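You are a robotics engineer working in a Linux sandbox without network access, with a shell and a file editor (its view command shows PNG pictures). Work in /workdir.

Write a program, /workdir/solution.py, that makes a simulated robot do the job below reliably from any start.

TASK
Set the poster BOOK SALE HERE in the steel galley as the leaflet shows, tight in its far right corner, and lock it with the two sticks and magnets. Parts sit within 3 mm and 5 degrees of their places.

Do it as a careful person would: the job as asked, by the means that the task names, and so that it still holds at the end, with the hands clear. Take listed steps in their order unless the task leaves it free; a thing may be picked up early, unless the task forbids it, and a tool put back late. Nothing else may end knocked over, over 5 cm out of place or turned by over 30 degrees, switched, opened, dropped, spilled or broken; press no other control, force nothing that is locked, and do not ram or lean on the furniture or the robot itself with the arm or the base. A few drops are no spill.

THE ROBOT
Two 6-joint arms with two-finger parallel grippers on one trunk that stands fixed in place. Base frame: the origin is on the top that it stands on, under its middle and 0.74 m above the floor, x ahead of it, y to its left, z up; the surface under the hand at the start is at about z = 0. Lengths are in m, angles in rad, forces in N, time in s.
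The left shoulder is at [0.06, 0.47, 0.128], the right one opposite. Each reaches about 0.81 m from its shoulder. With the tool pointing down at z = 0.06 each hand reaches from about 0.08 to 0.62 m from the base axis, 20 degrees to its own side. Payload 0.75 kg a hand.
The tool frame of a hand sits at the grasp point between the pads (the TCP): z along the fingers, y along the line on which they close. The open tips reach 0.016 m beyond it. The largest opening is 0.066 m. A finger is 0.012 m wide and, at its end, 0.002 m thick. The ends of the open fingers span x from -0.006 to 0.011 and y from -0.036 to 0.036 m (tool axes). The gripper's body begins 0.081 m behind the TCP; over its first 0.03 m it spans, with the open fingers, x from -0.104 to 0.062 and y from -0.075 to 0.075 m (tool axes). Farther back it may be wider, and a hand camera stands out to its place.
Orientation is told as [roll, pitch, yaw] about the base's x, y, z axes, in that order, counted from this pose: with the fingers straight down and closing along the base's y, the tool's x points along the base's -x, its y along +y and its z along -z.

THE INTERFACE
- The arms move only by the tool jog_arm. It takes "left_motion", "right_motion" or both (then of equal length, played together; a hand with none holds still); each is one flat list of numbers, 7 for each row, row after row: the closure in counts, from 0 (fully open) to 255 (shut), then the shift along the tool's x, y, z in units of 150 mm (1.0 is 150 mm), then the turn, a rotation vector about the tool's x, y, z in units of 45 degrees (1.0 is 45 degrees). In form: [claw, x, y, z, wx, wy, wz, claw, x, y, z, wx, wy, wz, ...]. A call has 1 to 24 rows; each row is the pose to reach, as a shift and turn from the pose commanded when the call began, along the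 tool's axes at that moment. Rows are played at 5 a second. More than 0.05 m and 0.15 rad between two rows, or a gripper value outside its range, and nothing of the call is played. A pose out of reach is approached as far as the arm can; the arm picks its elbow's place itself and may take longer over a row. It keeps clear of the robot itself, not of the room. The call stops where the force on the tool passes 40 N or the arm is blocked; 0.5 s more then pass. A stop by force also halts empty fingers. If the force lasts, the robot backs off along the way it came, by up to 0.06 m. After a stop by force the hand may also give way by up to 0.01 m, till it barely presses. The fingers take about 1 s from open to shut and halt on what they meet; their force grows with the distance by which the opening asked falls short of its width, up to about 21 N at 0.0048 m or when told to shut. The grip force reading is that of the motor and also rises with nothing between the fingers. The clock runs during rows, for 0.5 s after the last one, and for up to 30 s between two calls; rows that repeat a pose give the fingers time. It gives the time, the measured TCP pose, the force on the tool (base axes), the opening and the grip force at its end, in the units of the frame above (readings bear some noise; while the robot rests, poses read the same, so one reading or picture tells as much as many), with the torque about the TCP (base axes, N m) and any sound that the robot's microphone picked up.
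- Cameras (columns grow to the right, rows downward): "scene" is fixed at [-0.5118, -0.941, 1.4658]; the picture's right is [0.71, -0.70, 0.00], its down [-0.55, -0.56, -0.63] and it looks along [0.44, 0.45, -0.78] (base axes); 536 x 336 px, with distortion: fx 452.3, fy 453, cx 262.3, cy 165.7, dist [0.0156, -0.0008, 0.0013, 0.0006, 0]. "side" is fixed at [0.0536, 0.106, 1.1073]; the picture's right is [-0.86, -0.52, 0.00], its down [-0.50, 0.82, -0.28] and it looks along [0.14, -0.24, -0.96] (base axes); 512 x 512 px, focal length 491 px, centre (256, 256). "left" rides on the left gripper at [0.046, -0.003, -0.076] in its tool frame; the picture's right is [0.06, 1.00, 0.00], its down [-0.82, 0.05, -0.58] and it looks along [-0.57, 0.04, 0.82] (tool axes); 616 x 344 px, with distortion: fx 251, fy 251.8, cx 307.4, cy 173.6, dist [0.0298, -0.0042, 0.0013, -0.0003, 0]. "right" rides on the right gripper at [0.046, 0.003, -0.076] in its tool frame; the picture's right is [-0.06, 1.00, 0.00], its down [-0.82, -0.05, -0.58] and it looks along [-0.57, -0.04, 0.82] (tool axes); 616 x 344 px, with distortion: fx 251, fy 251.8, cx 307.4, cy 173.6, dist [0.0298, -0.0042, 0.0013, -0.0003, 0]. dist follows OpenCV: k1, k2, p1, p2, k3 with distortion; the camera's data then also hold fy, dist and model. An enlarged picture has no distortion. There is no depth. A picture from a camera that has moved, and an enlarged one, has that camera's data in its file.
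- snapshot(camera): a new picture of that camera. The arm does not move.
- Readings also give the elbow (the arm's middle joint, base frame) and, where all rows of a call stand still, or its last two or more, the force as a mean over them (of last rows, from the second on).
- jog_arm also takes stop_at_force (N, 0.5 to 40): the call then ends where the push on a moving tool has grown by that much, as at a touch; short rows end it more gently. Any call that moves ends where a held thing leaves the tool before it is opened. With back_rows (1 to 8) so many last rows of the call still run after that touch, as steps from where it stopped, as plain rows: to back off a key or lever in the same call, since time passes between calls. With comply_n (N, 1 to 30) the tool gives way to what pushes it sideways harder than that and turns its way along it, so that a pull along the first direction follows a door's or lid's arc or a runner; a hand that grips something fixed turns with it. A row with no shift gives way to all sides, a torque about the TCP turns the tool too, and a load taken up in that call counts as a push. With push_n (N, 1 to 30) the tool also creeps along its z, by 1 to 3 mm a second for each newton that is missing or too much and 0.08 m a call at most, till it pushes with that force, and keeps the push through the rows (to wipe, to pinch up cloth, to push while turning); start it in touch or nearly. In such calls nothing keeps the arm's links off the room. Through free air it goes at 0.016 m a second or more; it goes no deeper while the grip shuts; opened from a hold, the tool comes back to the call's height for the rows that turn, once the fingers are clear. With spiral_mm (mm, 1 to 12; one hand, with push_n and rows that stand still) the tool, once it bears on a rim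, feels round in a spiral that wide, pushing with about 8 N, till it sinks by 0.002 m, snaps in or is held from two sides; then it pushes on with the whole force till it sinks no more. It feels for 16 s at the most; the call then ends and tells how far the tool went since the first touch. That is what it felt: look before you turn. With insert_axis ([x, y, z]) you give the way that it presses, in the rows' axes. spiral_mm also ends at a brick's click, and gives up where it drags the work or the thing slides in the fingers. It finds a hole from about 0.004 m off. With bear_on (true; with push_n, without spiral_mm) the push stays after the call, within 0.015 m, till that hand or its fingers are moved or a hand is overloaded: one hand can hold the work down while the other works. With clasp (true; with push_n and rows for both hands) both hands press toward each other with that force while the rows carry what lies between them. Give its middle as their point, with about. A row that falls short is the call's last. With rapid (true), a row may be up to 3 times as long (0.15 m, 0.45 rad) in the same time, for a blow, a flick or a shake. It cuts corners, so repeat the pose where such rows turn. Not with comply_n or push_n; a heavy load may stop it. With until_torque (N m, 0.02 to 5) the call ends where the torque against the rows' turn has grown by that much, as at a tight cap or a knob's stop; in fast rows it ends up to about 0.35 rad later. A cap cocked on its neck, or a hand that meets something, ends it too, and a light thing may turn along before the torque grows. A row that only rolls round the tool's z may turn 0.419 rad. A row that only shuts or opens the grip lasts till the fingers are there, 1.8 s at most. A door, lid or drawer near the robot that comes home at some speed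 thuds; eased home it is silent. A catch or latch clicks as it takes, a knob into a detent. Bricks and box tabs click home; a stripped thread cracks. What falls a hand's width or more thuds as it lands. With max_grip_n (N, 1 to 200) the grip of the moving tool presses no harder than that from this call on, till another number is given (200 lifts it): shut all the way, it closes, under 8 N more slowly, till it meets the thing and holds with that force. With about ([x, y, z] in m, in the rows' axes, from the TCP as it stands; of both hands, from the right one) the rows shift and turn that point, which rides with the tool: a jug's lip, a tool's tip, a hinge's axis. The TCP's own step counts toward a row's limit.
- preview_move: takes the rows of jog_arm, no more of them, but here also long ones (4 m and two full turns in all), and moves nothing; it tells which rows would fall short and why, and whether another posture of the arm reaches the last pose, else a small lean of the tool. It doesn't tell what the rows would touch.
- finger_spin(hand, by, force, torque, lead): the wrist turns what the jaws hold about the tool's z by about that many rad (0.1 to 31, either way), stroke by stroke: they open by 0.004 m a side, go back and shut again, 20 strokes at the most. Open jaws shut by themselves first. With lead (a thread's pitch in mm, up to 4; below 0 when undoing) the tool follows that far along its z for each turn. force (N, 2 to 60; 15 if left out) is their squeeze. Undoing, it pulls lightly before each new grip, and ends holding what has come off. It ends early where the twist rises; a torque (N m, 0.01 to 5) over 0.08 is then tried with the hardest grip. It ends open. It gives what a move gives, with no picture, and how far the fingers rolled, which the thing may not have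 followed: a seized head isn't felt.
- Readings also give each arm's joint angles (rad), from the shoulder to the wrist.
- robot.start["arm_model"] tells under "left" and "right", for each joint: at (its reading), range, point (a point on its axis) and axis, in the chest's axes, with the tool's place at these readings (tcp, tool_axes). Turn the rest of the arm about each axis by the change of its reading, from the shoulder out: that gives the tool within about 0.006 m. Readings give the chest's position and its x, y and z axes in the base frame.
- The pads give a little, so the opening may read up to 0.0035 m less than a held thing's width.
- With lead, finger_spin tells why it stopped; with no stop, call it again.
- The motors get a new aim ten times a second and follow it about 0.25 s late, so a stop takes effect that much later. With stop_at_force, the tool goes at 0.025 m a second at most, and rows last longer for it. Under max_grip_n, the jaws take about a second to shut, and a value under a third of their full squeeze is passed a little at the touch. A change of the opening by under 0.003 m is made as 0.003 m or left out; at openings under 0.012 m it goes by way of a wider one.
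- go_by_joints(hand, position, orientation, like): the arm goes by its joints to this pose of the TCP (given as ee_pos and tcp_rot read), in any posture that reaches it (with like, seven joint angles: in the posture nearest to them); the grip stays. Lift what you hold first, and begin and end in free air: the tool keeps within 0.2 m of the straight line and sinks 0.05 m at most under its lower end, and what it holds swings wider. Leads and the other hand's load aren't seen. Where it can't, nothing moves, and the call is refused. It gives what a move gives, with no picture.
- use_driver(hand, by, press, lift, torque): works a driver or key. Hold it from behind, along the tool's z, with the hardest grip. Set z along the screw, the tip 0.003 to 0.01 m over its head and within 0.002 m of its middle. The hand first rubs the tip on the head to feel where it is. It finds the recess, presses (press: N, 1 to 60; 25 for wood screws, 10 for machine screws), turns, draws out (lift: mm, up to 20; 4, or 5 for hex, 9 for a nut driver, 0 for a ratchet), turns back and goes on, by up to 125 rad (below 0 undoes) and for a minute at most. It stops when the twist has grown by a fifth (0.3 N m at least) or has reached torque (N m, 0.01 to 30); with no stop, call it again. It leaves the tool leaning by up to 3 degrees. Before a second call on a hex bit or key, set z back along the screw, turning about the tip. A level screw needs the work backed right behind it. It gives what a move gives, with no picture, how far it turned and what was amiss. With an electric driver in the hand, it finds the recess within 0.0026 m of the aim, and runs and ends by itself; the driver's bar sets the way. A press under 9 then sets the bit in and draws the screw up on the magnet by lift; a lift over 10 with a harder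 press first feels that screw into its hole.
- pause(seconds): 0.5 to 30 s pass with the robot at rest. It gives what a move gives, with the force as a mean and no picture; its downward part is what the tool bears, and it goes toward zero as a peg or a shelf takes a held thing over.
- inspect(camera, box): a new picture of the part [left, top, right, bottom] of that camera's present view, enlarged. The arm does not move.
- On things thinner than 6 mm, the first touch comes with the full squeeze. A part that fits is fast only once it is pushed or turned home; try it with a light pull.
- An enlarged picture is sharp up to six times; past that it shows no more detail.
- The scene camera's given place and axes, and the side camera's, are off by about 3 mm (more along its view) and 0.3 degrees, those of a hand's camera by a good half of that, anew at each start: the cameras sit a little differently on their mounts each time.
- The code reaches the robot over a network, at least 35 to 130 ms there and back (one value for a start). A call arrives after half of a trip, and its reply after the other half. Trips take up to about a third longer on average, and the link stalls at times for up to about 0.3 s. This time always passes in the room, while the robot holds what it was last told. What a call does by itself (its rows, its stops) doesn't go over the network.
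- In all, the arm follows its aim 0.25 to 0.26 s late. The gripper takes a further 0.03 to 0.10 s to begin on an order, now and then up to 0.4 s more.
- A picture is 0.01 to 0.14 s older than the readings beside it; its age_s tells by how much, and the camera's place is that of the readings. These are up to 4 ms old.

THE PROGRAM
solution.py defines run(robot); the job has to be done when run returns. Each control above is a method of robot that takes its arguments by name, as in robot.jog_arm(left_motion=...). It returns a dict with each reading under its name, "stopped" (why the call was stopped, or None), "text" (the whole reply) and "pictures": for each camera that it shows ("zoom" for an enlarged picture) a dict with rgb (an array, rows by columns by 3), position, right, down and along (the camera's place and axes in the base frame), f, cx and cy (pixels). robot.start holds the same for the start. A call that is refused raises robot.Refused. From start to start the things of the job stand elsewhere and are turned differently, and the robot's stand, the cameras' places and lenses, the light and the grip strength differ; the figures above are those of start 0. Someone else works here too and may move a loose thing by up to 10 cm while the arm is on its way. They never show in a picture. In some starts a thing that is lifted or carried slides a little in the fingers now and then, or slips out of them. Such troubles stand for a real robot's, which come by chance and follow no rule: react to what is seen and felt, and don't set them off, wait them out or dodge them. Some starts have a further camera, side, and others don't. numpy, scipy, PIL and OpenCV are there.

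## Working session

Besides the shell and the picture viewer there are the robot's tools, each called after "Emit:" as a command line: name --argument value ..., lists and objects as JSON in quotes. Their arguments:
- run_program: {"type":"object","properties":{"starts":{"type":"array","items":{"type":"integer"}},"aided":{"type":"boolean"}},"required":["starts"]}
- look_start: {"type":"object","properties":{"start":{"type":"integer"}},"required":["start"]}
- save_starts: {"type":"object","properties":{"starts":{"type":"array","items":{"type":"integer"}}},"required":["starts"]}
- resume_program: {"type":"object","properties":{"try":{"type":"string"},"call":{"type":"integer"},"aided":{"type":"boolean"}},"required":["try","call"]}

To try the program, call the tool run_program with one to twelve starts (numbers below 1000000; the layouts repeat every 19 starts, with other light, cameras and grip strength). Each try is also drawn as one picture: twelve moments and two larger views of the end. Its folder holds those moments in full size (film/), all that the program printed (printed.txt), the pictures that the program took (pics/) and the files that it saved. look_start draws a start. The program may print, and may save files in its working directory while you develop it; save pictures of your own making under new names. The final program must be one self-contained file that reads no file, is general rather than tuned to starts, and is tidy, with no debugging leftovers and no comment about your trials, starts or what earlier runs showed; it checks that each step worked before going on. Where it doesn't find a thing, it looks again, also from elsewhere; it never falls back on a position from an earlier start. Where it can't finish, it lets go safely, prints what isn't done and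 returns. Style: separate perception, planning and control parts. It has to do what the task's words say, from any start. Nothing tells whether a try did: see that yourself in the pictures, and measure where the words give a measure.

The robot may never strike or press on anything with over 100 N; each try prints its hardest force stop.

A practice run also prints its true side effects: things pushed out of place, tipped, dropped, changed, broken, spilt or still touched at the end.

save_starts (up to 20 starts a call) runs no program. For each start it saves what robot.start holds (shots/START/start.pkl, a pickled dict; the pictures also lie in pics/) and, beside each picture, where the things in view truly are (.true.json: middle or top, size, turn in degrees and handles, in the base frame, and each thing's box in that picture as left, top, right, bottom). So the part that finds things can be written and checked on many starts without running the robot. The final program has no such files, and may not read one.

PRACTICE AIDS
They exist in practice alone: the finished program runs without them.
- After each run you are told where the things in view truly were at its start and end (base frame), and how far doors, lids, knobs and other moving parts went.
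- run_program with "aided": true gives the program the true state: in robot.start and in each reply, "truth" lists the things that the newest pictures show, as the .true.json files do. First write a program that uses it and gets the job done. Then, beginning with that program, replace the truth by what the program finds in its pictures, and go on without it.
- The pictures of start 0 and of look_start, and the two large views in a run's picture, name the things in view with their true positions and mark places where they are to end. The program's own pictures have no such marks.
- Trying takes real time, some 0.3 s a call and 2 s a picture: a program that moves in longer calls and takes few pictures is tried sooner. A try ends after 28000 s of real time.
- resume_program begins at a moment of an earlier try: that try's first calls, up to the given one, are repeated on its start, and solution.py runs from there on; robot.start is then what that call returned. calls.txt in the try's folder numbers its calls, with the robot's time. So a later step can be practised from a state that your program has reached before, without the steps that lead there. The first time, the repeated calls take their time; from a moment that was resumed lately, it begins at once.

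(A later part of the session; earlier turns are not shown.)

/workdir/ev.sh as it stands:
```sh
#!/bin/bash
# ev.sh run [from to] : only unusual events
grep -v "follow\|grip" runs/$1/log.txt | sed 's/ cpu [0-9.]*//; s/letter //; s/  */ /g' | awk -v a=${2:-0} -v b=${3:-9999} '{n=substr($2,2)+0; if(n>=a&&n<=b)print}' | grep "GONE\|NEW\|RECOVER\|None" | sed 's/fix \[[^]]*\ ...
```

Emit:
run_program --starts '[99,100,101,102,103,104,105,106,107,108,109,110]'

```text
start 99: the program ran to its end; ended at 1186 s after 627 calls; force stops 0; side effects: none; picture: runs/024_start99/film.png
truly, at the start (base frame, m): letter b block middle [0.26, -0.4, 0.021], turned 9.0 degrees; letter o block middle [0.171, 0.363, 0.012], turned -54.0 degrees; letter o block middle [0.333, -0.254, 0.021], turned -88.0 degrees; letter k block middle [0.248, 0.313, 0.021], turned 173.0 degrees; thin spacing strip middle [0.516, 0.235, 0.016], turned 131.0 degrees; letter s block middle [0.255, -0.254, 0.021], turned -90.0 degrees; letter a block middle [0.506, 0.104, 0.021], turned 120.0 degrees; letter l block middle [0.324, 0.302, 0.021], turned -153.0 degrees; letter e block middle [0.176, 0.006, 0.012], turned -16.0 degrees; thin spacing strip middle [0.468, 0.336, 0.017], turned -173.0 degrees; letter h block middle [0.317, 0.198, 0.021], turned 77.0 degrees; letter e block middle [0.166, -0.285, 0.012], turned -174.0 degrees; letter r block middle [0.213, -0.2, 0.021], turned -3.0 degrees; letter e block middle [0.308, -0.339, 0.021], turned -2.0 degrees; long side stick middle [0.405, -0.245, 0.017], turned -90.0 degrees; short foot stick middle [0.492, -0.276, 0.017], turned 89.0 degrees
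truly, at the end (base frame, m): letter b block middle [0.419, -0.116, 0.025], turned -90.0 degrees; letter o block middle [0.419, -0.056, 0.025], turned 90.0 degrees; letter o block middle [0.419, -0.086, 0.025], turned 90.0 degrees; letter k block middle [0.419, -0.026, 0.025], turned -90.0 degrees; thin spacing strip middle [0.394, -0.071, 0.021], turned 90.0 degrees; letter s block middle [0.369, -0.116, 0.025], turned -90.0 degrees; letter a block middle [0.369, -0.086, 0.025], turned -90.0 degrees; letter l block middle [0.369, -0.056, 0.025], turned -90.0 degrees; letter e block middle [0.369, -0.026, 0.025], turned -90.0 degrees; thin spacing strip middle [0.344, -0.072, 0.021], turned 90.0 degrees; letter h block middle [0.319, -0.117, 0.025], turned -90.0 degrees; letter e block middle [0.319, -0.087, 0.025], turned -90.0 degrees; letter r block middle [0.319, -0.057, 0.025], turned -90.0 degrees; letter e block middle [0.319, -0.027, 0.025], turned -90.0 degrees; long side stick middle [0.37, -0.001, 0.021], turned -180.0 degrees; short foot stick middle [0.288, -0.073, 0.021], turned 90.0 degrees
The poster is set and locked.
wall 2144 cpu 75 calls 627 pics 152 MB 159

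start 100: the program ran to its end; ended at 1276 s after 664 calls; force stops 0; side effects: none; picture: runs/024_start100/film.png
truly, at the start (base frame, m): letter b block middle [0.114, -0.089, 0.012], turned 161.0 degrees; letter o block middle [0.286, 0.481, 0.021], turned 119.0 degrees; letter o block middle [0.304, -0.285, 0.021], turned -20.0 degrees; letter k block middle [0.276, 0.401, 0.021], turned -111.0 degrees; thin spacing strip middle [0.499, 0.141, 0.017], turned 56.0 degrees; letter s block middle [0.242, -0.17, 0.021], turned -163.0 degrees; letter a block middle [0.291, 0.26, 0.021], turned -171.0 degrees; letter l block middle [0.372, 0.378, 0.021], turned 47.0 degrees; letter e block middle [0.174, 0.211, 0.012], turned 120.0 degrees; thin spacing strip middle [0.482, 0.3, 0.017], turned 34.0 degrees; letter h block middle [0.369, 0.454, 0.021], turned -133.0 degrees; letter e block middle [0.17, -0.279, 0.012], turned 2.0 degrees; letter r block middle [0.255, -0.091, 0.021], turned -88.0 degrees; letter e block middle [0.298, -0.365, 0.018], turned 158.0 degrees; long side stick middle [0.405, -0.145, 0.017], turned -90.0 degrees; short foot stick middle [0.477, -0.185, 0.017], turned -87.0 degrees
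truly, at the end (base frame, m): letter b block middle [0.419, -0.016, 0.025], turned -90.0 degrees; letter o block middle [0.419, 0.014, 0.025], turned -90.0 degrees; letter o block middle [0.419, 0.044, 0.025], turned 90.0 degrees; letter k block middle [0.418, 0.074, 0.025], turned -90.0 degrees; thin spacing strip middle [0.344, 0.029, 0.021], turned 90.0 degrees; letter s block middle [0.369, -0.016, 0.025], turned -90.0 degrees; letter a block middle [0.369, 0.014, 0.025], turned -90.0 degrees; letter l block middle [0.369, 0.044, 0.025], turned -90.0 degrees; letter e block middle [0.368, 0.074, 0.025], turned -90.0 degrees; thin spacing strip middle [0.394, 0.029, 0.021], turned -90.0 degrees; letter h block middle [0.319, -0.016, 0.025], turned -90.0 degrees; letter e block middle [0.319, 0.014, 0.025], turned -90.0 degrees; letter r block middle [0.319, 0.044, 0.025], turned -90.0 degrees; letter e block middle [0.319, 0.074, 0.025], turned -90.0 degrees; long side stick middle [0.369, 0.099, 0.021], turned -180.0 degrees; short foot stick middle [0.288, 0.028, 0.021], turned -90.0 degrees
The poster is set and locked.
wall 2241 cpu 86 calls 664 pics 153 MB 158

start 101: the program ran to its end; ended at 1258 s after 651 calls; force stops 0; side effects: none; picture: runs/024_start101/film.png
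truly, at the start (base frame, m): letter b block middle [0.279, -0.43, 0.021], turned -35.0 degrees; letter o block middle [0.212, 0.175, 0.021], turned 12.0 degrees; letter o block middle [0.344, -0.405, 0.021], turned -26.0 degrees; letter k block middle [0.174, 0.384, 0.012], turned -65.0 degrees; thin spacing strip middle [0.355, 0.171, 0.017], turned 25.0 degrees; letter s block middle [0.236, -0.245, 0.021], turned 115.0 degrees; letter a block middle [0.304, 0.38, 0.021], turned 8.0 degrees; letter l block middle [0.385, 0.282, 0.021], turned -58.0 degrees; letter e block middle [0.173, 0.06, 0.012], turned -125.0 degrees; thin spacing strip middle [0.5, 0.11, 0.017], turned -5.0 degrees; letter h block middle [0.506, 0.163, 0.021], turned 110.0 degrees; letter e block middle [0.212, -0.382, 0.021], turned -176.0 degrees; letter r block middle [0.172, -0.25, 0.012], turned -116.0 degrees; letter e block middle [0.326, -0.277, 0.021], turned 84.0 degrees; long side stick middle [0.405, -0.245, 0.017], turned -90.0 degrees; short foot stick middle [0.453, -0.268, 0.017], turned 96.0 degrees
truly, at the end (base frame, m): letter b block middle [0.419, -0.116, 0.025], turned -90.0 degrees; letter o block middle [0.419, -0.056, 0.025], turned 90.0 degrees; letter o block middle [0.419, -0.086, 0.025], turned -90.0 degrees; letter k block middle [0.418, -0.026, 0.025], turned -90.0 degrees; thin spacing strip middle [0.394, -0.071, 0.021], turned -90.0 degrees; letter s block middle [0.369, -0.116, 0.025], turned -90.0 degrees; letter a block middle [0.369, -0.086, 0.025], turned -90.0 degrees; letter l block middle [0.369, -0.056, 0.025], turned -90.0 degrees; letter e block middle [0.319, -0.026, 0.025], turned -90.0 degrees; thin spacing strip middle [0.344, -0.071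, 0.021], turned -90.0 degrees; letter h block middle [0.319, -0.116, 0.025], turned -90.0 degrees; letter e block middle [0.319, -0.086, 0.025], turned -90.0 degrees; letter r block middle [0.319, -0.056, 0.025], turned -90.0 degrees; letter e block middle [0.368, -0.026, 0.025], turned -90.0 degrees; long side stick middle [0.369, -0.001, 0.021], turned 0.0 degrees; short foot stick middle [0.288, -0.072, 0.021], turned -90.0 degrees
The poster is set and locked.
wall 2238 cpu 86 calls 651 pics 154 MB 158

start 102: the program ran to its end; ended at 1229 s after 665 calls; force stops 0; side effects: none; picture: runs/024_start102/film.png
truly, at the start (base frame, m): letter b block middle [0.169, -0.361, 0.012], turned 51.0 degrees; letter o block middle [0.244, 0.443, 0.021], turned 12.0 degrees; letter o block middle [0.333, -0.154, 0.021], turned -88.0 degrees; letter k block middle [0.14, 0.083, 0.012], turned 165.0 degrees; thin spacing strip middle [0.49, 0.047, 0.017], turned -105.0 degrees; letter s block middle [0.248, -0.196, 0.021], turned 2.0 degrees; letter a block middle [0.4, 0.294, 0.021], turned -20.0 degrees; letter l block middle [0.379, 0.385, 0.021], turned -112.0 degrees; letter e block middle [0.193, 0.245, 0.017], turned 52.0 degrees; thin spacing strip middle [0.518, 0.283, 0.016], turned 129.0 degrees; letter h block middle [0.508, 0.383, 0.021], turned -77.0 degrees; letter e block middle [0.184, -0.247, 0.012], turned -26.0 degrees; letter r block middle [0.199, -0.099, 0.018], turned 149.0 degrees; letter e block middle [0.371, -0.304, 0.021], turned -122.0 degrees; long side stick middle [0.405, -0.145, 0.017], turned -90.0 degrees; short foot stick middle [0.46, -0.145, 0.017], turned -90.0 degrees
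truly, at the end (base frame, m): letter b block middle [0.418, -0.016, 0.025], turned -90.0 degrees; letter o block middle [0.418, 0.014, 0.025], turned 90.0 degrees; letter o block middle [0.418, 0.044, 0.025], turned -90.0 degrees; letter k block middle [0.418, 0.074, 0.025], turned -90.0 degrees; thin spacing strip middle [0.343, 0.029, 0.021], turned -90.0 degrees; letter s block middle [0.368, -0.016, 0.025], turned -90.0 degrees; letter a block middle [0.368, 0.014, 0.025], turned -90.0 degrees; letter l block middle [0.368, 0.044, 0.025], turned -90.0 degrees; letter e block middle [0.368, 0.074, 0.025], turned -90.0 degrees; thin spacing strip middle [0.393, 0.029, 0.021], turned 90.0 degrees; letter h block middle [0.318, -0.016, 0.025], turned -90.0 degrees; letter e block middle [0.318, 0.014, 0.025], turned -90.0 degrees; letter r block middle [0.318, 0.044, 0.025], turned -90.0 degrees; letter e block middle [0.318, 0.074, 0.025], turned -90.0 degrees; long side stick middle [0.369, 0.099, 0.021], turned -180.0 degrees; short foot stick middle [0.287, 0.028, 0.021], turned -90.0 degrees
The poster is set and locked.
wall 2164 cpu 91 calls 665 pics 168 MB 159

start 103: the program ran to its end; ended at 1390 s after 699 calls; force stops 0; side effects: none; picture: runs/024_start103/film.png
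truly, at the start (base frame, m): letter b block middle [0.169, -0.297, 0.012], turned 39.0 degrees; letter o block middle [0.222, 0.458, 0.021], turned -6.0 degrees; letter o block middle [0.333, -0.154, 0.021], turned -88.0 degrees; letter k block middle [0.286, 0.269, 0.021], turned 138.0 degrees; thin spacing strip middle [0.521, 0.213, 0.008], turned -89.0 degrees; letter s block middle [0.255, -0.154, 0.021], turned -90.0 degrees; letter a block middle [0.386, 0.404, 0.021], turned 71.0 degrees; letter l block middle [0.423, 0.225, 0.021], turned 151.0 degrees; letter e block middle [0.169, 0.128, 0.012], turned -143.0 degrees; thin spacing strip middle [0.379, 0.462, 0.017], turned -168.0 degrees; letter h block middle [0.493, 0.436, 0.021], turned 107.0 degrees; letter e block middle [0.228, -0.23, 0.021], turned -21.0 degrees; letter r block middle [0.172, -0.111, 0.012], turned 96.0 degrees; letter e block middle [0.333, -0.259, 0.021], turned 22.0 degrees; long side stick middle [0.405, -0.145, 0.017], turned -90.0 degrees; short foot stick middle [0.445, -0.121, 0.017], turned 86.0 degrees
truly, at the end (base frame, m): letter b block middle [0.419, -0.017, 0.025], turned -90.0 degrees; letter o block middle [0.419, 0.013, 0.025], turned 90.0 degrees; letter o block middle [0.419, 0.043, 0.025], turned -90.0 degrees; letter k block middle [0.419, 0.073, 0.025], turned -90.0 degrees; thin spacing strip middle [0.344, 0.028, 0.021], turned -90.0 degrees; letter s block middle [0.369, -0.017, 0.025], turned -90.0 degrees; letter a block middle [0.369, 0.013, 0.025], turned -90.0 degrees; letter l block middle [0.369, 0.043, 0.025], turned -90.0 degrees; letter e block middle [0.369, 0.073, 0.025], turned -90.0 degrees; thin spacing strip middle [0.394, 0.028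, 0.021], turned 90.0 degrees; letter h block middle [0.319, -0.017, 0.025], turned -90.0 degrees; letter e block middle [0.319, 0.073, 0.025], turned -90.0 degrees; letter r block middle [0.319, 0.043, 0.025], turned -90.0 degrees; letter e block middle [0.319, 0.013, 0.025], turned -90.0 degrees; long side stick middle [0.369, 0.098, 0.021], turned 0.0 degrees; short foot stick middle [0.288, 0.028, 0.021], turned 90.0 degrees
The poster is set and locked.
wall 2414 cpu 104 calls 699 pics 165 MB 159

start 104: the program ran to its end; ended at 1316 s after 695 calls; force stops 0; side effects: none; picture: runs/024_start104/film.png
truly, at the start (base frame, m): letter b block middle [0.201, -0.408, 0.018], turned 168.0 degrees; letter o block middle [0.106, 0.072, 0.012], turned -100.0 degrees; letter o block middle [0.332, -0.275, 0.021], turned -50.0 degrees; letter k block middle [0.177, 0.314, 0.012], turned -77.0 degrees; thin spacing strip middle [0.297, 0.224, 0.017], turned -88.0 degrees; letter s block middle [0.175, -0.182, 0.012], turned -56.0 degrees; letter a block middle [0.488, -0.043, 0.021], turned -150.0 degrees; letter l block middle [0.387, 0.366, 0.021], turned 161.0 degrees; letter e block middle [0.188, 0.147, 0.016], turned 77.0 degrees; thin spacing strip middle [0.518, 0.175, 0.016], turned -32.0 degrees; letter h block middle [0.352, 0.165, 0.021], turned 175.0 degrees; letter e block middle [0.169, -0.3, 0.012], turned 161.0 degrees; letter r block middle [0.237, -0.22, 0.021], turned 173.0 degrees; letter e block middle [0.376, -0.459, 0.02], turned -41.0 degrees; long side stick middle [0.392, -0.283, 0.017], turned -87.0 degrees; short foot stick middle [0.46, -0.245, 0.017], turned -90.0 degrees
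truly, at the end (base frame, m): letter b block middle [0.419, -0.118, 0.025], turned -90.0 degrees; letter o block middle [0.418, -0.058, 0.025], turned -90.0 degrees; letter o block middle [0.418, -0.088, 0.025], turned 90.0 degrees; letter k block middle [0.418, -0.028, 0.025], turned -90.0 degrees; thin spacing strip middle [0.393, -0.073, 0.021], turned 90.0 degrees; letter s block middle [0.368, -0.118, 0.025], turned -90.0 degrees; letter a block middle [0.368, -0.088, 0.025], turned -90.0 degrees; letter l block middle [0.368, -0.058, 0.025], turned -90.0 degrees; letter e block middle [0.318, -0.029, 0.025], turned -90.0 degrees; thin spacing strip middle [0.343, -0.074, 0.021], turned -90.0 degrees; letter h block middle [0.318, -0.119, 0.025], turned -90.0 degrees; letter e block middle [0.368, -0.028, 0.025], turned -90.0 degrees; letter r block middle [0.318, -0.059, 0.025], turned -90.0 degrees; letter e block middle [0.318, -0.089, 0.025], turned -90.0 degrees; long side stick middle [0.369, -0.003, 0.021], turned 0.0 degrees; short foot stick middle [0.287, -0.074, 0.021], turned -90.0 degrees
The poster is set and locked.
wall 2318 cpu 90 calls 695 pics 164 MB 158

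start 105: the program ran to its end; ended at 1133 s after 593 calls; force stops 0; side effects: none; picture: runs/024_start105/film.png
truly, at the start (base frame, m): letter b block middle [0.116, -0.2, 0.012], turned 69.0 degrees; letter o block middle [0.233, 0.185, 0.021], turned 48.0 degrees; letter o block middle [0.32, -0.289, 0.021], turned -158.0 degrees; letter k block middle [0.174, 0.33, 0.012], turned 46.0 degrees; thin spacing strip middle [0.427, 0.347, 0.017], turned 19.0 degrees; letter s block middle [0.241, -0.257, 0.021], turned 172.0 degrees; letter a block middle [0.3, 0.354, 0.021], turned -85.0 degrees; letter l block middle [0.348, 0.133, 0.021], turned -65.0 degrees; letter e block middle [0.171, 0.091, 0.012], turned 98.0 degrees; thin spacing strip middle [0.448, 0.213, 0.017], turned -149.0 degrees; letter h block middle [0.487, 0.123, 0.021], turned 7.0 degrees; letter e block middle [0.222, -0.446, 0.021], turned 19.0 degrees; letter r block middle [0.198, -0.191, 0.018], turned 56.0 degrees; letter e block middle [0.284, -0.451, 0.021], turned 17.0 degrees; long side stick middle [0.405, -0.245, 0.017], turned -90.0 degrees; short foot stick middle [0.447, -0.312, 0.017], turned 86.0 degrees
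truly, at the end (base frame, m): letter b block middle [0.419, -0.115, 0.025], turned -90.0 degrees; letter o block middle [0.419, -0.055, 0.025], turned -90.0 degrees; letter o block middle [0.419, -0.085, 0.025], turned 90.0 degrees; letter k block middle [0.419, -0.025, 0.025], turned -90.0 degrees; thin spacing strip middle [0.344, -0.071, 0.021], turned -90.0 degrees; letter s block middle [0.369, -0.116, 0.025], turned -90.0 degrees; letter a block middle [0.369, -0.086, 0.025], turned -90.0 degrees; letter l block middle [0.369, -0.056, 0.025], turned -90.0 degrees; letter e block middle [0.319, -0.026, 0.025], turned -90.0 degrees; thin spacing strip middle [0.394, -0.07, 0.021], turned 90.0 degrees; letter h block middle [0.319, -0.116, 0.025], turned -90.0 degrees; letter e block middle [0.369, -0.026, 0.025], turned -90.0 degrees; letter r block middle [0.319, -0.056, 0.025], turned -90.0 degrees; letter e block middle [0.319, -0.086, 0.025], turned -90.0 degrees; long side stick middle [0.369, -0.001, 0.021], turned -180.0 degrees; short foot stick middle [0.288, -0.072, 0.021], turned 90.0 degrees
The poster is set and locked.
wall 2010 cpu 76 calls 593 pics 147 MB 160

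start 106: the program ran to its end; ended at 1199 s after 644 calls; force stops 0; side effects: none; picture: runs/024_start106/film.png
truly, at the start (base frame, m): letter b block middle [0.223, -0.34, 0.021], turned -125.0 degrees; letter o block middle [0.268, 0.389, 0.021], turned 178.0 degrees; letter o block middle [0.306, -0.258, 0.021], turned 0.0 degrees; letter k block middle [0.196, 0.336, 0.017], turned -7.0 degrees; thin spacing strip middle [0.31, 0.405, 0.017], turned -86.0 degrees; letter s block middle [0.18, -0.128, 0.012], turned 2.0 degrees; letter a block middle [0.494, 0.163, 0.021], turned -81.0 degrees; letter l block middle [0.367, 0.378, 0.021], turned 152.0 degrees; letter e block middle [0.229, 0.154, 0.021], turned -66.0 degrees; thin spacing strip middle [0.518, 0.084, 0.016], turned -25.0 degrees; letter h block middle [0.503, 0.31, 0.021], turned -115.0 degrees; letter e block middle [0.222, -0.415, 0.018], turned -140.0 degrees; letter r block middle [0.241, -0.207, 0.021], turned -36.0 degrees; letter e block middle [0.447, -0.369, 0.021], turned -9.0 degrees; long side stick middle [0.405, -0.195, 0.017], turned -90.0 degrees; short foot stick middle [0.46, -0.195, 0.017], turned -90.0 degrees
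truly, at the end (base frame, m): letter b block middle [0.419, -0.066, 0.025], turned -90.0 degrees; letter o block middle [0.419, -0.006, 0.025], turned -90.0 degrees; letter o block middle [0.419, -0.036, 0.025], turned -90.0 degrees; letter k block middle [0.418, 0.024, 0.025], turned -90.0 degrees; thin spacing strip middle [0.394, -0.021, 0.021], turned -90.0 degrees; letter s block middle [0.369, -0.067, 0.025], turned -90.0 degrees; letter a block middle [0.369, -0.037, 0.025], turned -90.0 degrees; letter l block middle [0.369, -0.007, 0.025], turned -90.0 degrees; letter e block middle [0.368, 0.023, 0.025], turned -90.0 degrees; thin spacing strip middle [0.344, -0.022, 0.021], turned -90.0 degrees; letter h block middle [0.319, -0.067, 0.025], turned -90.0 degrees; letter e block middle [0.318, 0.023, 0.025], turned -90.0 degrees; letter r block middle [0.319, -0.007, 0.025], turned -90.0 degrees; letter e block middle [0.319, -0.037, 0.025], turned -90.0 degrees; long side stick middle [0.369, 0.048, 0.021], turned -180.0 degrees; short foot stick middle [0.288, -0.023, 0.021], turned -90.0 degrees
Setback: stopped in row 6 (left hand): the held thing left the tool; the commanded pose is now the measured one
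The poster is set and locked.
wall 2141 cpu 85 calls 644 pics 151 MB 159

start 107: the program ran to its end; ended at 1295 s after 668 calls; force stops 0; side effects: none; picture: runs/024_start107/film.png
truly, at the start (base frame, m): letter b block middle [0.226, -0.365, 0.018], turned 53.0 degrees; letter o block middle [0.262, 0.291, 0.021], turned -106.0 degrees; letter o block middle [0.289, -0.283, 0.021], turned -31.0 degrees; letter k block middle [0.165, 0.318, 0.012], turned 177.0 degrees; thin spacing strip middle [0.5, 0.286, 0.017], turned -108.0 degrees; letter s block middle [0.173, -0.089, 0.012], turned 102.0 degrees; letter a block middle [0.518, 0.131, 0.018], turned 157.0 degrees; letter l block middle [0.399, 0.472, 0.021], turned -116.0 degrees; letter e block middle [0.181, 0.212, 0.012], turned 62.0 degrees; thin spacing strip middle [0.45, 0.265, 0.017], turned -90.0 degrees; letter h block middle [0.4, 0.411, 0.021], turned 131.0 degrees; letter e block middle [0.166, 0.015, 0.012], turned 83.0 degrees; letter r block middle [0.234, -0.122, 0.021], turned 2.0 degrees; letter e block middle [0.371, -0.26, 0.021], turned -26.0 degrees; long side stick middle [0.405, -0.145, 0.017], turned -90.0 degrees; short foot stick middle [0.466, -0.26, 0.017], turned -64.0 degrees
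truly, at the end (base frame, m): letter b block middle [0.419, -0.016, 0.025], turned -90.0 degrees; letter o block middle [0.419, 0.014, 0.025], turned -90.0 degrees; letter o block middle [0.418, 0.044, 0.025], turned 90.0 degrees; letter k block middle [0.418, 0.074, 0.025], turned -90.0 degrees; thin spacing strip middle [0.343, 0.028, 0.021], turned 90.0 degrees; letter s block middle [0.369, -0.017, 0.025], turned -90.0 degrees; letter a block middle [0.369, 0.013, 0.025], turned -90.0 degrees; letter l block middle [0.368, 0.043, 0.025], turned -90.0 degrees; letter e block middle [0.318, 0.073, 0.025], turned -90.0 degrees; thin spacing strip middle [0.394, 0.029, 0.021], turned 90.0 degrees; letter h block middle [0.319, -0.017, 0.025], turned -90.0 degrees; letter e block middle [0.368, 0.073, 0.025], turned -90.0 degrees; letter r block middle [0.318, 0.043, 0.025], turned -90.0 degrees; letter e block middle [0.319, 0.013, 0.025], turned -90.0 degrees; long side stick middle [0.369, 0.099, 0.021], turned -180.0 degrees; short foot stick middle [0.287, 0.028, 0.021], turned -90.0 degrees
The poster is set and locked.
wall 2270 cpu 86 calls 668 pics 157 MB 159

start 108: the program ran to its end; ended at 1128 s after 588 calls; force stops 0; side effects: none; picture: runs/024_start108/film.png
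truly, at the start (base frame, m): letter b block middle [0.192, -0.353, 0.016], turned -10.0 degrees; letter o block middle [0.258, 0.359, 0.021], turned 9.0 degrees; letter o block middle [0.322, -0.315, 0.021], turned -178.0 degrees; letter k block middle [0.169, 0.27, 0.012], turned 80.0 degrees; thin spacing strip middle [0.467, 0.199, 0.017], turned -156.0 degrees; letter s block middle [0.175, -0.281, 0.012], turned -56.0 degrees; letter a block middle [0.508, 0.306, 0.021], turned 15.0 degrees; letter l block middle [0.408, 0.276, 0.021], turned 105.0 degrees; letter e block middle [0.199, 0.12, 0.018], turned 36.0 degrees; thin spacing strip middle [0.496, 0.08, 0.017], turned -64.0 degrees; letter h block middle [0.312, 0.307, 0.021], turned -97.0 degrees; letter e block middle [0.141, -0.069, 0.012], turned 15.0 degrees; letter r block middle [0.266, -0.166, 0.021], turned -94.0 degrees; letter e block middle [0.487, -0.427, 0.021], turned -137.0 degrees; long side stick middle [0.405, -0.245, 0.017], turned -90.0 degrees; short foot stick middle [0.482, -0.226, 0.017], turned -81.0 degrees
truly, at the end (base frame, m): letter b block middle [0.418, -0.116, 0.025], turned -90.0 degrees; letter o block middle [0.418, -0.056, 0.025], turned 90.0 degrees; letter o block middle [0.418, -0.086, 0.025], turned -90.0 degrees; letter k block middle [0.418, -0.026, 0.025], turned -90.0 degrees; thin spacing strip middle [0.393, -0.071, 0.021], turned 90.0 degrees; letter s block middle [0.368, -0.116, 0.025], turned -90.0 degrees; letter a block middle [0.368, -0.086, 0.025], turned -90.0 degrees; letter l block middle [0.368, -0.057, 0.025], turned -90.0 degrees; letter e block middle [0.318, -0.027, 0.025], turned -90.0 degrees; thin spacing strip middle [0.343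, -0.072, 0.021], turned -90.0 degrees; letter h block middle [0.318, -0.117, 0.025], turned -90.0 degrees; letter e block middle [0.318, -0.087, 0.025], turned -90.0 degrees; letter r block middle [0.318, -0.057, 0.025], turned -90.0 degrees; letter e block middle [0.368, -0.027, 0.025], turned -90.0 degrees; long side stick middle [0.368, -0.001, 0.021], turned -180.0 degrees; short foot stick middle [0.287, -0.071, 0.021], turned -90.0 degrees
The poster is set and locked.
wall 2001 cpu 84 calls 588 pics 143 MB 158

start 109: the program ran to its end; ended at 1223 s after 651 calls; force stops 0; side effects: none; picture: runs/024_start109/film.png
truly, at the start (base frame, m): letter b block middle [0.2, -0.431, 0.018], turned -83.0 degrees; letter o block middle [0.227, 0.363, 0.021], turned 102.0 degrees; letter o block middle [0.444, -0.45, 0.021], turned 113.0 degrees; letter k block middle [0.169, 0.224, 0.012], turned 90.0 degrees; thin spacing strip middle [0.405, 0.165, 0.017], turned -90.0 degrees; letter s block middle [0.255, -0.197, 0.021], turned 165.0 degrees; letter a block middle [0.453, 0.233, 0.021], turned 1.0 degrees; letter l block middle [0.337, 0.206, 0.021], turned 161.0 degrees; letter e block middle [0.2, 0.142, 0.017], turned -2.0 degrees; thin spacing strip middle [0.48, 0.123, 0.017], turned -23.0 degrees; letter h block middle [0.337, 0.104, 0.021], turned 100.0 degrees; letter e block middle [0.191, -0.349, 0.017], turned 45.0 degrees; letter r block middle [0.176, -0.286, 0.012], turned -53.0 degrees; letter e block middle [0.299, -0.26, 0.021], turned -143.0 degrees; long side stick middle [0.405, -0.245, 0.017], turned -90.0 degrees; short foot stick middle [0.46, -0.245, 0.017], turned -90.0 degrees
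truly, at the end (base frame, m): letter b block middle [0.419, -0.116, 0.025], turned -90.0 degrees; letter o block middle [0.419, -0.056, 0.025], turned -90.0 degrees; letter o block middle [0.419, -0.086, 0.025], turned 90.0 degrees; letter k block middle [0.419, -0.026, 0.025], turned -90.0 degrees; thin spacing strip middle [0.394, -0.071, 0.021], turned -90.0 degrees; letter s block middle [0.369, -0.116, 0.025], turned -90.0 degrees; letter a block middle [0.369, -0.086, 0.025], turned -90.0 degrees; letter l block middle [0.369, -0.056, 0.025], turned -90.0 degrees; letter e block middle [0.319, -0.026, 0.025], turned -90.0 degrees; thin spacing strip middle [0.344, -0.071, 0.021], turned -90.0 degrees; letter h block middle [0.319, -0.116, 0.025], turned -90.0 degrees; letter e block middle [0.369, -0.026, 0.025], turned -90.0 degrees; letter r block middle [0.319, -0.056, 0.025], turned -90.0 degrees; letter e block middle [0.319, -0.086, 0.025], turned -90.0 degrees; long side stick middle [0.368, -0.001, 0.021], turned 0.0 degrees; short foot stick middle [0.288, -0.071, 0.021], turned -90.0 degrees
The poster is set and locked.
wall 2178 cpu 87 calls 651 pics 156 MB 159

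start 110: the program ran to its end; ended at 1133 s after 605 calls; force stops 0; side effects: none; picture: runs/024_start110/film.png
truly, at the start (base frame, m): letter b block middle [0.25, -0.344, 0.021], turned -170.0 degrees; letter o block middle [0.14, 0.097, 0.012], turned 113.0 degrees; letter o block middle [0.331, -0.35, 0.021], turned 130.0 degrees; letter k block middle [0.171, 0.261, 0.012], turned -140.0 degrees; thin spacing strip middle [0.37, 0.309, 0.017], turned -179.0 degrees; letter s block middle [0.237, -0.275, 0.021], turned 106.0 degrees; letter a block middle [0.333, 0.269, 0.021], turned 4.0 degrees; letter l block middle [0.5, 0.104, 0.021], turned -12.0 degrees; letter e block middle [0.255, 0.121, 0.021], turned -92.0 degrees; thin spacing strip middle [0.514, 0.201, 0.016], turned -147.0 degrees; letter h block middle [0.293, 0.197, 0.021], turned -100.0 degrees; letter e block middle [0.167, -0.351, 0.012], turned -32.0 degrees; letter r block middle [0.194, -0.189, 0.017], turned 154.0 degrees; letter e block middle [0.392, -0.468, 0.017], turned -178.0 degrees; long side stick middle [0.405, -0.245, 0.017], turned -90.0 degrees; short foot stick middle [0.458, -0.274, 0.017], turned 79.0 degrees
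truly, at the end (base frame, m): letter b block middle [0.419, -0.117, 0.025], turned -90.0 degrees; letter o block middle [0.419, -0.057, 0.025], turned 90.0 degrees; letter o block middle [0.419, -0.087, 0.025], turned -90.0 degrees; letter k block middle [0.419, -0.027, 0.025], turned -90.0 degrees; thin spacing strip middle [0.344, -0.072, 0.021], turned 90.0 degrees; letter s block middle [0.369, -0.117, 0.025], turned -90.0 degrees; letter a block middle [0.369, -0.087, 0.025], turned -90.0 degrees; letter l block middle [0.369, -0.057, 0.025], turned -90.0 degrees; letter e block middle [0.319, -0.087, 0.025], turned -90.0 degrees; thin spacing strip middle [0.394, -0.072, 0.021], turned 90.0 degrees; letter h block middle [0.319, -0.117, 0.025], turned -90.0 degrees; letter e block middle [0.319, -0.027, 0.025], turned -90.0 degrees; letter r block middle [0.319, -0.057, 0.025], turned -90.0 degrees; letter e block middle [0.369, -0.027, 0.025], turned -90.0 degrees; long side stick middle [0.369, -0.002, 0.021], turned 0.0 degrees; short foot stick middle [0.288, -0.072, 0.021], turned 90.0 degrees
The poster is set and locked.
wall 2065 cpu 82 calls 605 pics 141 MB 160
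```

```bash
cd /workdir; cp -r src old/src_ctx11b; for d in runs/024_*; do echo -n "$d "; grep " look " $d/log.txt | tail -1 | sed 's/.*|//'; done; for d in runs/024_*; do echo "== $d $(grep -c 'plan.*PUSH' $d/log.txt) pushes-plans, $(grep -c RECOVER $d/log.txt) rec"; ./ev.sh ${d#runs/} 0 9999 200 | grep -v "RECOVER None"; done; ls runs/024_start99/film; cat fm.py
```

```text
runs/024_start100  side 0.1 0.1 0.1 s0.87; magn -0.0 -0.4 0.0 s0.88; magn 1.5 -0.3 -0.7 s0.74;
runs/024_start101  side 0.2 0.3 0.2 s0.90; magn 0.1 -1.3 0.0 s0.83; magn 1.3 -0.7 -0.2 s0.83;
runs/024_start102  side 0.0 -0.0 -0.1 s0.88; magn -0.8 -0.5 -0.1 s0.72; magn 1.6 0.6 0.0 s0.71;
runs/024_start103  side 0.1 -0.4 -0.0 s0.85; magn -0.2 -1.1 0.0 s0.78; magn 0.5 -0.1 0.2 s0.79;
runs/024_start104  side 0.1 0.2 0.0 s0.81; magn -0.5 1.1 -0.0 s0.76; magn 1.6 -0.4 -0.2 s0.68;
runs/024_start105  side 0.2 0.4 0.2 s0.92; magn 0.1 1.1 -0.1 s0.81; magn -0.2 -0.8 0.1 s0.80;
runs/024_start106  side -0.0 -0.2 0.0 s0.77; magn -0.3 -1.1 -0.1 s0.79; magn 0.1 -0.6 0.1 s0.70;
runs/024_start107  side -0.2 0.3 0.1 s0.75; magn -0.1 -0.5 -0.2 s0.73; magn 1.3 1.3 -0.1 s0.90;
runs/024_start108  side -0.9 0.2 0.1 s0.87; magn -0.2 0.7 -0.1 s0.84; magn 0.3 -0.1 -0.9 s0.73;
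runs/024_start109  side -1.7 0.3 0.1 s0.92; magn 0.1 2.2 0.1 s0.84; magn 2.1 -0.8 0.1 s0.83;
runs/024_start110  side -0.6 0.3 -0.9 s0.64; magn -0.3 0.5 -0.1 s0.71; magn 0.8 0.7 -0.4 s0.84;
runs/024_start99  side 0.1 0.0 0.0 s0.89; magn -0.2 -0.6 -0.2 s0.73; magn 2.2 -0.5 -0.1 s0.79;
== runs/024_start100 35 pushes-plans, 2 rec
[120 p39 t212] look r GONE E(302 -362 17 y158 t27 s0.03 b0.0) NEW E(281 -417 12 y142 t0 s0.88 b0.0) 
[663 p153 t1272] plan None None
== runs/024_start101 32 pushes-plans, 2 rec
[90 p34 t153] look r NEW side stick(385 -314 14 y-90 t1 s0.97 b0.0) 
[179 p50 t317] look r GONE side stick(404 -247 17 y-90 t0 s0.01 b2.0) 
[650 p154 t1253] plan None None
== runs/024_start102 33 pushes-plans, 2 rec
[90 p34 t146] look l GONE O(247 444 20 y12 t0 s0.00 b0.0) NEW O(331 427 21 y7 t1 s0.96 b0.0) 
[664 p168 t1224] plan None None
== runs/024_start103 32 pushes-plans, 2 rec
[157 p47 t280] look l GONE K(290 268 21 y138 t0 s0.00 b0.0) NEW K(359 229 21 y126 t1 s0.95 b0.0) 
[208 p58 t373] look r GONE O(338 -155 20 y92 t0 s0.00 b0.0) 
[698 p165 t1385] plan None None
== runs/024_start104 36 pushes-plans, 2 rec
[487 p111 t857] look r NEW strip(599 31 10 y78 t25 s0.84 b0.0) 
[519 p118 t915] look r load [-0.7 -0.4 0.6] [ 0.1 -0.1 0.5] s0.97 GONE strip(599 31 10 y78 t25 s0.25 b0.0) 
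[694 p164 t1311] plan None None
== runs/024_start105 32 pushes-plans, 2 rec
[63 p29 t101] look r NEW R(163 -149 12 y44 t1 s0.91 b0.0) 
[351 p86 t637] look l GONE R(201 -188 19 y56 t14 s0.07 b0.0) 
[592 p147 t1128] plan None None
== runs/024_start106 32 pushes-plans, 3 rec
[599 p139 t1099] RECOVER 'stopped in row 6 (left hand): the held thing left the tool; the commanded pose is now the measured one'
[602 p140 t1101] look l NEW magnet(445 411 26 y-12 t1 s0.91 b0.0) 
[643 p151 t1194] plan None None
[643 p151 t1194] RECOVER 'stopped in row 6 (left hand): the held thing left the tool; the commanded pose is now the measured one'
== runs/024_start107 32 pushes-plans, 2 rec
[667 p157 t1290] plan None None
== runs/024_start108 32 pushes-plans, 2 rec
[91 p34 t160] look r GONE O(316 -318 21 y1 t0 s0.00 b0.0) 
[93 p35 t164] look r NEW O(343 -253 20 y-178 t1 s0.92 b0.0) 
[587 p143 t1124] plan None None
== runs/024_start109 36 pushes-plans, 2 rec
[650 p156 t1218] plan None None
== runs/024_start110 32 pushes-plans, 2 rec
[604 p141 t1128] plan None None
== runs/024_start99 34 pushes-plans, 2 rec
[625 p152 t1179] plan None None
00_0s.png
01_35s.png
02_72s.png
03_135s.png
04_191s.png
05_269s.png
06_419s.png
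07_583s.png
08_762s.png
09_892s.png
10_1047s.png
11_1186s.png
# fm.py run... : fresh fit of sticks and magnets at every look of the magnet phase
from dv import *
import re
for r in sys.argv[1:]:
    d=glob.glob('runs/'+r)[0]; L=load_looks(d); print('==',r); sl=leaflet_steps()
    acts={}; last=None
    for line in open(d+'/log.txt'):
        m=re.match(r'\[\d+ p(\d+)',line)
        if not m: continue
        if ' plan ' in line: last=re.sub(r' cost.*','',line.split(' plan ')[1].strip())
        if ' grip 0 ' in line: acts.setdefault(int(m[1]),[]).append('PICK '+last)
        elif ' F gap' in line: acts.setdefault(int(m[1]),[]).append('PRESS '+last)
    on=False
    for n,l in L.items():
        sc,shot,load=restore(l); v=shot.view()
        on=on or (load and load.kind=='magnet')
        if not on: continue
        if load: sc.measure_load(v,shot.model.true_pose(shot.q),load)
        for _ in range(3): sc.doubt_everything()
        E=v.T; sc.observe(v); F=v.T@inv(E); p0=apply(sc.galley.T,[-.1,.08,0])
        f=occupants(sc,sl)
        print(n,l['hand'][0],'fix',((apply(F,p0)-p0)*1e3).round(1)[:2],*['%s %.1f %.1f %.0f;'%(k.name[4:10],*misfit(sc,k,f[k])[:2]*1e3,misfit(sc,k,f[k])[5]/DEG) for k in sl[-5:] if k in f and np.trace(f[k].cov[:2,:2])<(1.3*MM)**2])
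        for a in acts.get(n+1,[]): print('      ',a)
```

View /workdir/runs/024_start109/film.png

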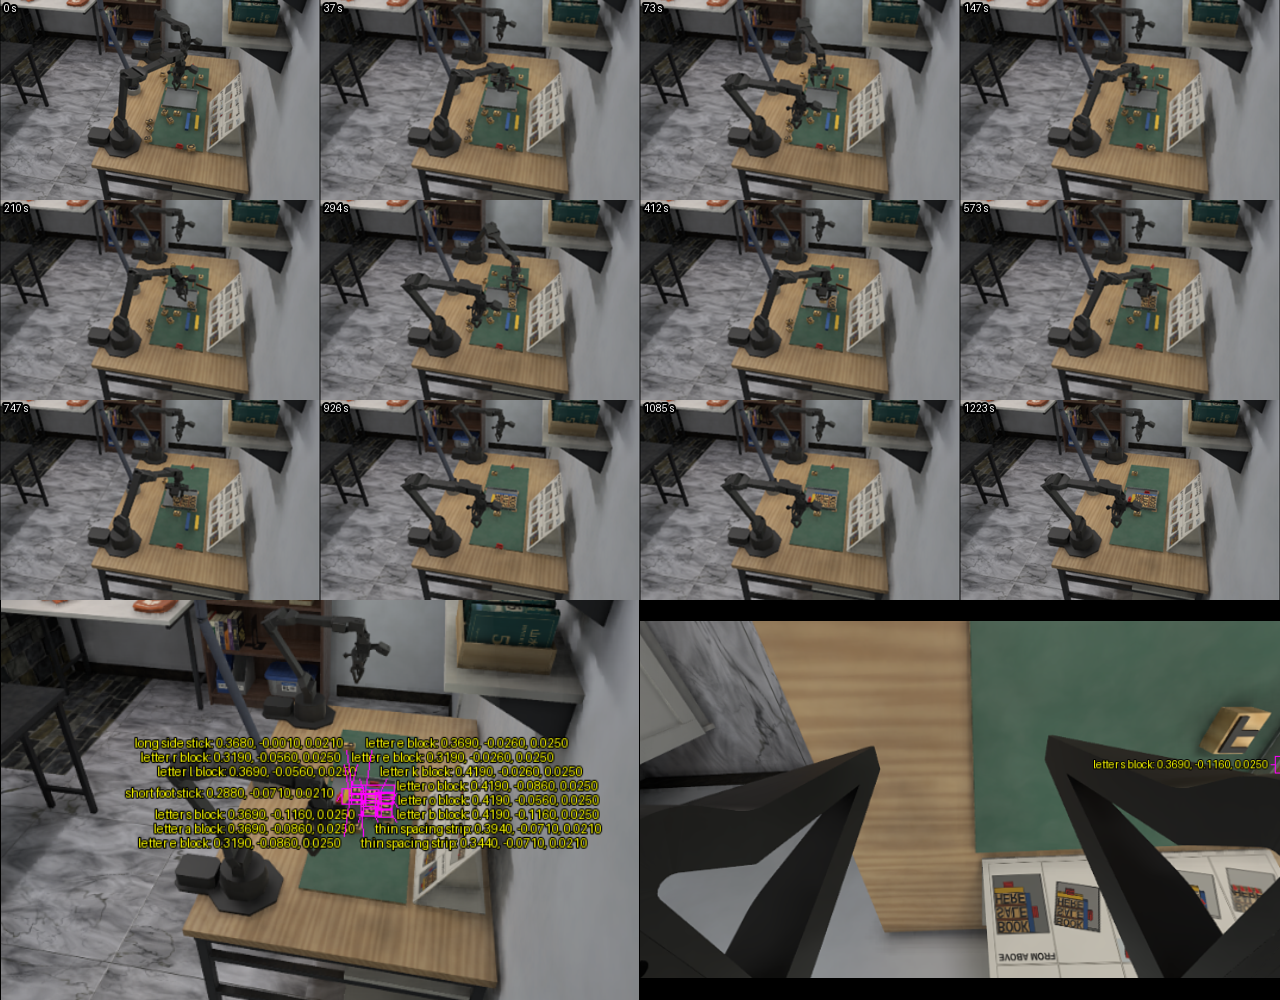

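```bash
cd /workdir; python fm.py 024_start109 024_start99 024_start104 | cut -c1-200
```

```text
== 024_start109
126 r fix [ 0.3 -3.4] er 4 ( -0.6 -0.1 0;
127 r fix [ 0.2 -3.5] er 4 ( -0.8 -0.2 0; foot s 0.0 -0.4 0; foot m -0.3 2.1 -0;
128 r fix [ 1.1 -1.5]
129 r fix [-1.1 -2.1] er 4 ( -0.3 0.1 0; foot s 0.1 0.9 0; side s 0.1 0.7 -0;
130 r fix [ 1.3 -0.1] er 4 ( -0.2 0.0 -0; foot s 0.1 0.3 -0; side s 0.2 0.9 -1; foot m -0.2 2.8 -0;
131 r fix [-1.1 -3.5] er 4 ( -0.2 -0.2 -0; foot s 0.5 -0.1 0; foot m 0.2 2.7 -0;
132 r fix [-0.1  0.7] er 4 ( -0.4 0.4 -0; foot s 0.3 0.8 -0; foot m -0.1 3.3 -0;
       PICK the foot magnet FETCH right
133 r fix [-1.   0.6] er 4 ( -0.7 1.0 0; foot s -0.1 1.1 -1; foot m -0.3 4.4 0;
       PRESS the foot magnet FETCH right
       PRESS the foot magnet FETCH right
134 r fix [-1.5 -0.9]
135 r fix [-1.8 -0.1] er 4 ( -0.6 1.9 0; foot s 0.1 2.5 -0; foot m -0.2 3.5 0;
136 r fix [ 0.1 -2.5] er 4 ( 0.2 1.0 0; side s -6.0 0.6 -1;
137 l fix [-0.3  0.7] er 4 ( -0.1 1.3 -0; side s -6.0 1.1 -1;
138 r fix [-1.2 -2.2] er 4 ( 0.1 1.3 0; foot s 0.5 3.1 0; side s -6.0 0.9 -1;
139 r fix [ 0.5 -0.3] er 4 ( 0.3 1.2 -0; foot s 0.4 2.3 -0; side s -6.0 1.4 -0; foot m -0.3 2.1 -0;
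140 r fix [-1.9 -4.2] er 4 ( -0.1 1.1 -0; foot s 0.2 2.3 -0; foot m -0.2 2.2 0;
141 r fix [-1.3 -0.7] er 4 ( -0.1 1.1 0; foot s 0.1 -0.2 -0; side s -7.0 0.6 -1; foot m -0.5 2.2 -0;
       PRESS the foot stick PUSH left
142 l fix [0.5 2.8] er 4 ( 0.1 1.0 0; side s -6.1 1.0 -1; foot m -0.5 -0.6 0;
143 l fix [-0.1  1.6] er 4 ( -0.1 0.8 0; foot s 0.0 -0.4 -0; side s -1.3 0.8 -0; foot m -0.6 -0.4 0;
       PICK the side magnet FETCH left
144 l fix [4.2 0.7]
       PRESS the side magnet FETCH left
       PRESS the side magnet FETCH left
145 l fix [-0.9  0.3]
146 l fix [-1.1 -0.6] er 4 ( -0.3 0.3 0; side s -1.4 -0.0 0; side m 0.9 0.2 -0;
147 r fix [ 0.2 -3.7] er 4 ( 0.1 -0.2 -0; foot s 0.2 -1.0 -0;
148 r fix [-0.5 -0.4] er 4 ( -0.1 0.0 0; side s -2.0 -0.7 -0;
149 r fix [-1.9 -3.8] er 4 ( 0.2 0.1 -0; foot s 0.2 -0.1 -0; foot m -0.6 2.8 0;
150 l fix [-0.2  1. ] er 4 ( -0.1 -0.1 -0; side s -1.6 -0.4 -0; side m 2.2 -0.1 0;
151 r fix [ 0.4 -0.8] er 4 ( -0.0 -0.4 0; foot s 0.2 -0.1 -0; side s -2.4 0.5 -1; foot m -0.2 2.1 0;
152 r fix [-1.3 -4.6] er 4 ( 0.0 -0.6 -0; foot s 0.5 -0.4 0; foot m 0.3 2.2 0;
153 r fix [ 0.4 -2.1]
154 r fix [-1.6 -2.8] er 4 ( -0.3 -0.2 0; foot s 0.2 -0.3 0; side s -1.8 0.7 0;
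155 r fix [-1.  0.] er 4 ( -0.5 0.2 -0; foot s 0.3 0.2 -0; foot m -0.1 2.8 0;
156 l fix [ 0.1 -0.4] er 4 ( 0.0 -0.5 0;
== 024_start99
127 r fix [-0.9  0.8]
       PICK the foot magnet FETCH right
128 r fix [-0.8  1.6] er 4 ( -0.8 1.3 -0; foot s -0.4 1.8 -1; foot m -0.6 5.2 -0;
       PRESS the foot magnet FETCH right
       PRESS the foot magnet FETCH right
129 r fix [-0.5  1.1]
130 r fix [-1.2  0.9] er 4 ( -0.9 0.9 0; foot s -0.3 4.8 -0; foot m -0.5 0.9 -0;
131 r fix [-0.8  0. ] er 4 ( -0.2 0.0 -0; foot s 0.0 4.9 -0; side s -0.9 0.1 0; foot m -0.5 -0.6 -0;
132 r fix [-0.4  1.6] er 4 ( -0.6 -0.3 0; foot s -0.2 4.8 0; foot m -0.8 -0.8 -0;
133 r fix [-1.4  1.6] er 4 ( 0.0 -0.3 -0; foot s 0.1 4.7 -0; side s -1.2 0.7 0; foot m -0.6 -0.7 -0;
       PRESS the foot stick PUSH left
134 l fix [-1.1  2.2] er 4 ( -0.0 0.1 0; foot s -0.1 5.0 0; side s -0.7 0.7 0; foot m -0.5 -2.9 0;
135 l fix [-1.1  1.8] er 4 ( -0.2 -0.3 0; foot s -0.0 -0.4 0; side s -0.8 0.4 0; foot m -0.7 -3.1 0;
136 r fix [-0.2  1. ] foot s -0.2 -0.2 0; foot m -0.5 -1.9 0;
137 r fix [-0.3  2.3]
138 r fix [0.7 0.8] er 4 ( -0.3 -0.1 0; foot s 0.3 -0.4 0; side s -0.9 0.8 0;
139 r fix [-1.8  1.2] er 4 ( -0.2 -0.5 0; side s 0.2 0.5 -0; foot m -0.3 -0.8 -0;
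       PICK the side magnet FETCH left
140 l fix [0.3 1.3]
       PRESS the side magnet FETCH left
       PRESS the side magnet FETCH left
141 l fix [0.2 0.8]
142 l fix [0.2 0.6] er 4 ( -0.1 0.1 0; side s 0.2 0.1 -0; side m 1.2 0.3 -0;
143 r fix [0.1 1.7] er 4 ( -0.2 -0.3 -0; foot s 0.2 -0.8 1;
144 r fix [-0.6 -0. ] er 4 ( -0.0 -0.0 -0; side s 0.6 -0.7 -0;
145 r fix [0.9 0.4] er 4 ( -0.2 0.0 0; foot s -0.1 -0.4 -0; foot m -0.9 0.3 0;
146 l fix [-0.6  0.2] er 4 ( 0.0 -0.2 0; side s 0.2 -0.0 0; side m 2.0 -0.2 -1;
147 r fix [-0.2  2.2]
148 r fix [0.8 0.2] er 4 ( -0.5 -0.4 -0; foot s 0.1 -0.4 0; side s 0.2 0.4 0;
149 r fix [-1.5  1.3] er 4 ( -0.2 -0.6 0; foot s 0.0 -0.6 -0; foot m -0.3 -0.8 -0;
150 l fix [-0.5  1.4] er 4 ( -0.0 -0.4 0; side s 0.3 0.1 0; side m 2.1 -2.8 0;
151 l fix [-0.7  0.4] side s 0.2 0.4 -0; side m 2.8 -0.0 -1;
152 r fix [0.5 1.2] er 4 ( -0.8 0.7 0; side s -0.6 0.4 0; side m 1.0 0.3 0;
== 024_start104
130 r fix [-0.9  1.9]
131 r fix [-0.4  3.3] er 4 ( -0.4 2.7 0; foot s 0.2 6.7 -0; foot m -0.1 1.6 0;
132 l fix [0.8 2.8] er 4 ( 0.1 2.7 0; foot s -0.1 7.2 0; side s -1.2 3.7 0;
133 r fix [-0.9 -0.4] er 4 ( 0.0 2.5 0; foot s -0.1 6.6 -0;
134 r fix [-2.5  2.3] er 4 ( -0.1 2.9 0; foot s -0.0 7.4 -0; foot m -0.7 1.6 0;
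135 r fix [1.  0.8] er 4 ( 0.1 2.7 0; foot s -0.4 7.1 0;
136 r fix [-0.5  2.9] er 4 ( -0.0 3.1 0; foot s -0.2 7.4 0; side s -1.0 3.8 0;
       PRESS letter 1 (H) of HERE PUSH left
137 l fix [0.1 3.3] er 4 ( -0.3 2.9 0; side s -1.3 4.0 -0;
138 l fix [0.1 3.7] er 4 ( -0.2 0.3 0; side s -1.1 0.8 0;
139 r fix [-1.1 -0.5] er 4 ( -0.3 -0.5 0;
140 r fix [-0.3  2.9] er 4 ( -0.1 0.4 0; foot s -0.1 7.5 0; side s -1.2 0.2 0;
141 r fix [-2.5  1.9] er 4 ( -0.1 -0.1 -0; foot s 0.1 7.3 -0; foot m -0.3 1.2 -0;
142 r fix [1.  0.4] er 4 ( 0.1 -0.3 -0; foot s 0.1 7.1 0; foot m -0.6 1.1 0;
143 r fix [-0.9  0.1] er 4 ( -0.2 -0.2 0; foot s -0.0 7.4 0; foot m -0.7 1.1 -0;
       PRESS the foot stick PUSH left
144 l fix [0.3 3.2] er 4 ( -0.0 -0.3 0; foot s -0.0 7.4 0; side s -1.0 0.4 1; foot m -0.6 -1.5 1;
145 l fix [0.2 2.8] er 4 ( -0.0 -0.6 0; foot s 0.0 -0.5 0; side s -0.1 0.1 0; foot m -0.6 -1.6 0;
146 r fix [-0.7 -0. ]
147 r fix [-2.3  2.3] er 4 ( -0.3 -0.1 -0; foot s 0.2 -0.3 0; side s 0.2 0.8 0;
148 r fix [0.8 0.5] er 4 ( -0.0 -0.3 0; foot s 0.1 -0.1 -0; side s -0.0 0.8 -1; foot m -0.2 1.1 -0;
       PICK the side magnet FETCH left
149 l fix [0.1 3.9]
       PRESS the side magnet FETCH left
       PRESS the side magnet FETCH left
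150 l fix [0.1 2.6]
151 l fix [0.1 2.8] er 4 ( -0.8 0.3 1; side s 0.0 -0.0 0; side m 2.2 0.2 -0;
152 r fix [-0.1  0. ] er 4 ( -0.2 -0.2 -0; foot s -0.1 -1.0 -0;
       PICK the side magnet FETCH left
153 l fix [0.1 3. ] er 4 ( -0.6 0.2 0; side s -0.1 -0.0 -0; side m 2.5 0.2 -0;
       PRESS the side magnet FETCH left
       PRESS the side magnet FETCH left
154 l fix [0.5 2.7]
155 l fix [-0.9  3.3] er 4 ( -0.6 0.3 0; side s -0.0 0.0 0; side m 0.6 0.2 0;
156 r fix [-1.   0.5] er 4 ( -0.1 -0.2 0; foot s -0.0 -0.9 -0;
157 r fix [-0.5  3.2] er 4 ( -0.6 0.3 -1; side s 0.4 -0.4 0;
158 r fix [-0.5  3.4] er 4 ( -0.2 0.2 0; foot s -0.3 0.7 0; side s -0.1 -0.1 -0;
159 r fix [-2.6  3. ] er 4 ( -0.1 0.1 -0; foot m 0.2 1.1 -0;
160 r fix [-1.   0.7] er 4 ( -0.1 -0.3 0; side s 0.2 -0.3 -0; side m 1.8 -0.1 0;
161 r fix [-1.1  0.3]
162 r fix [-2.5  2.7] er 4 ( -0.6 -0.2 0; foot s 0.0 0.4 0; side s 0.1 0.6 0;
163 r fix [0.5 1.1] er 4 ( -0.3 -0.4 0; foot s -0.1 0.0 -0; foot m -0.5 1.0 -0;
164 l fix [0.2 3.5] er 4 ( -0.4 -0.2 0; side s -0.0 -0.1 -0; side m 1.6 -0.4 -1;
```

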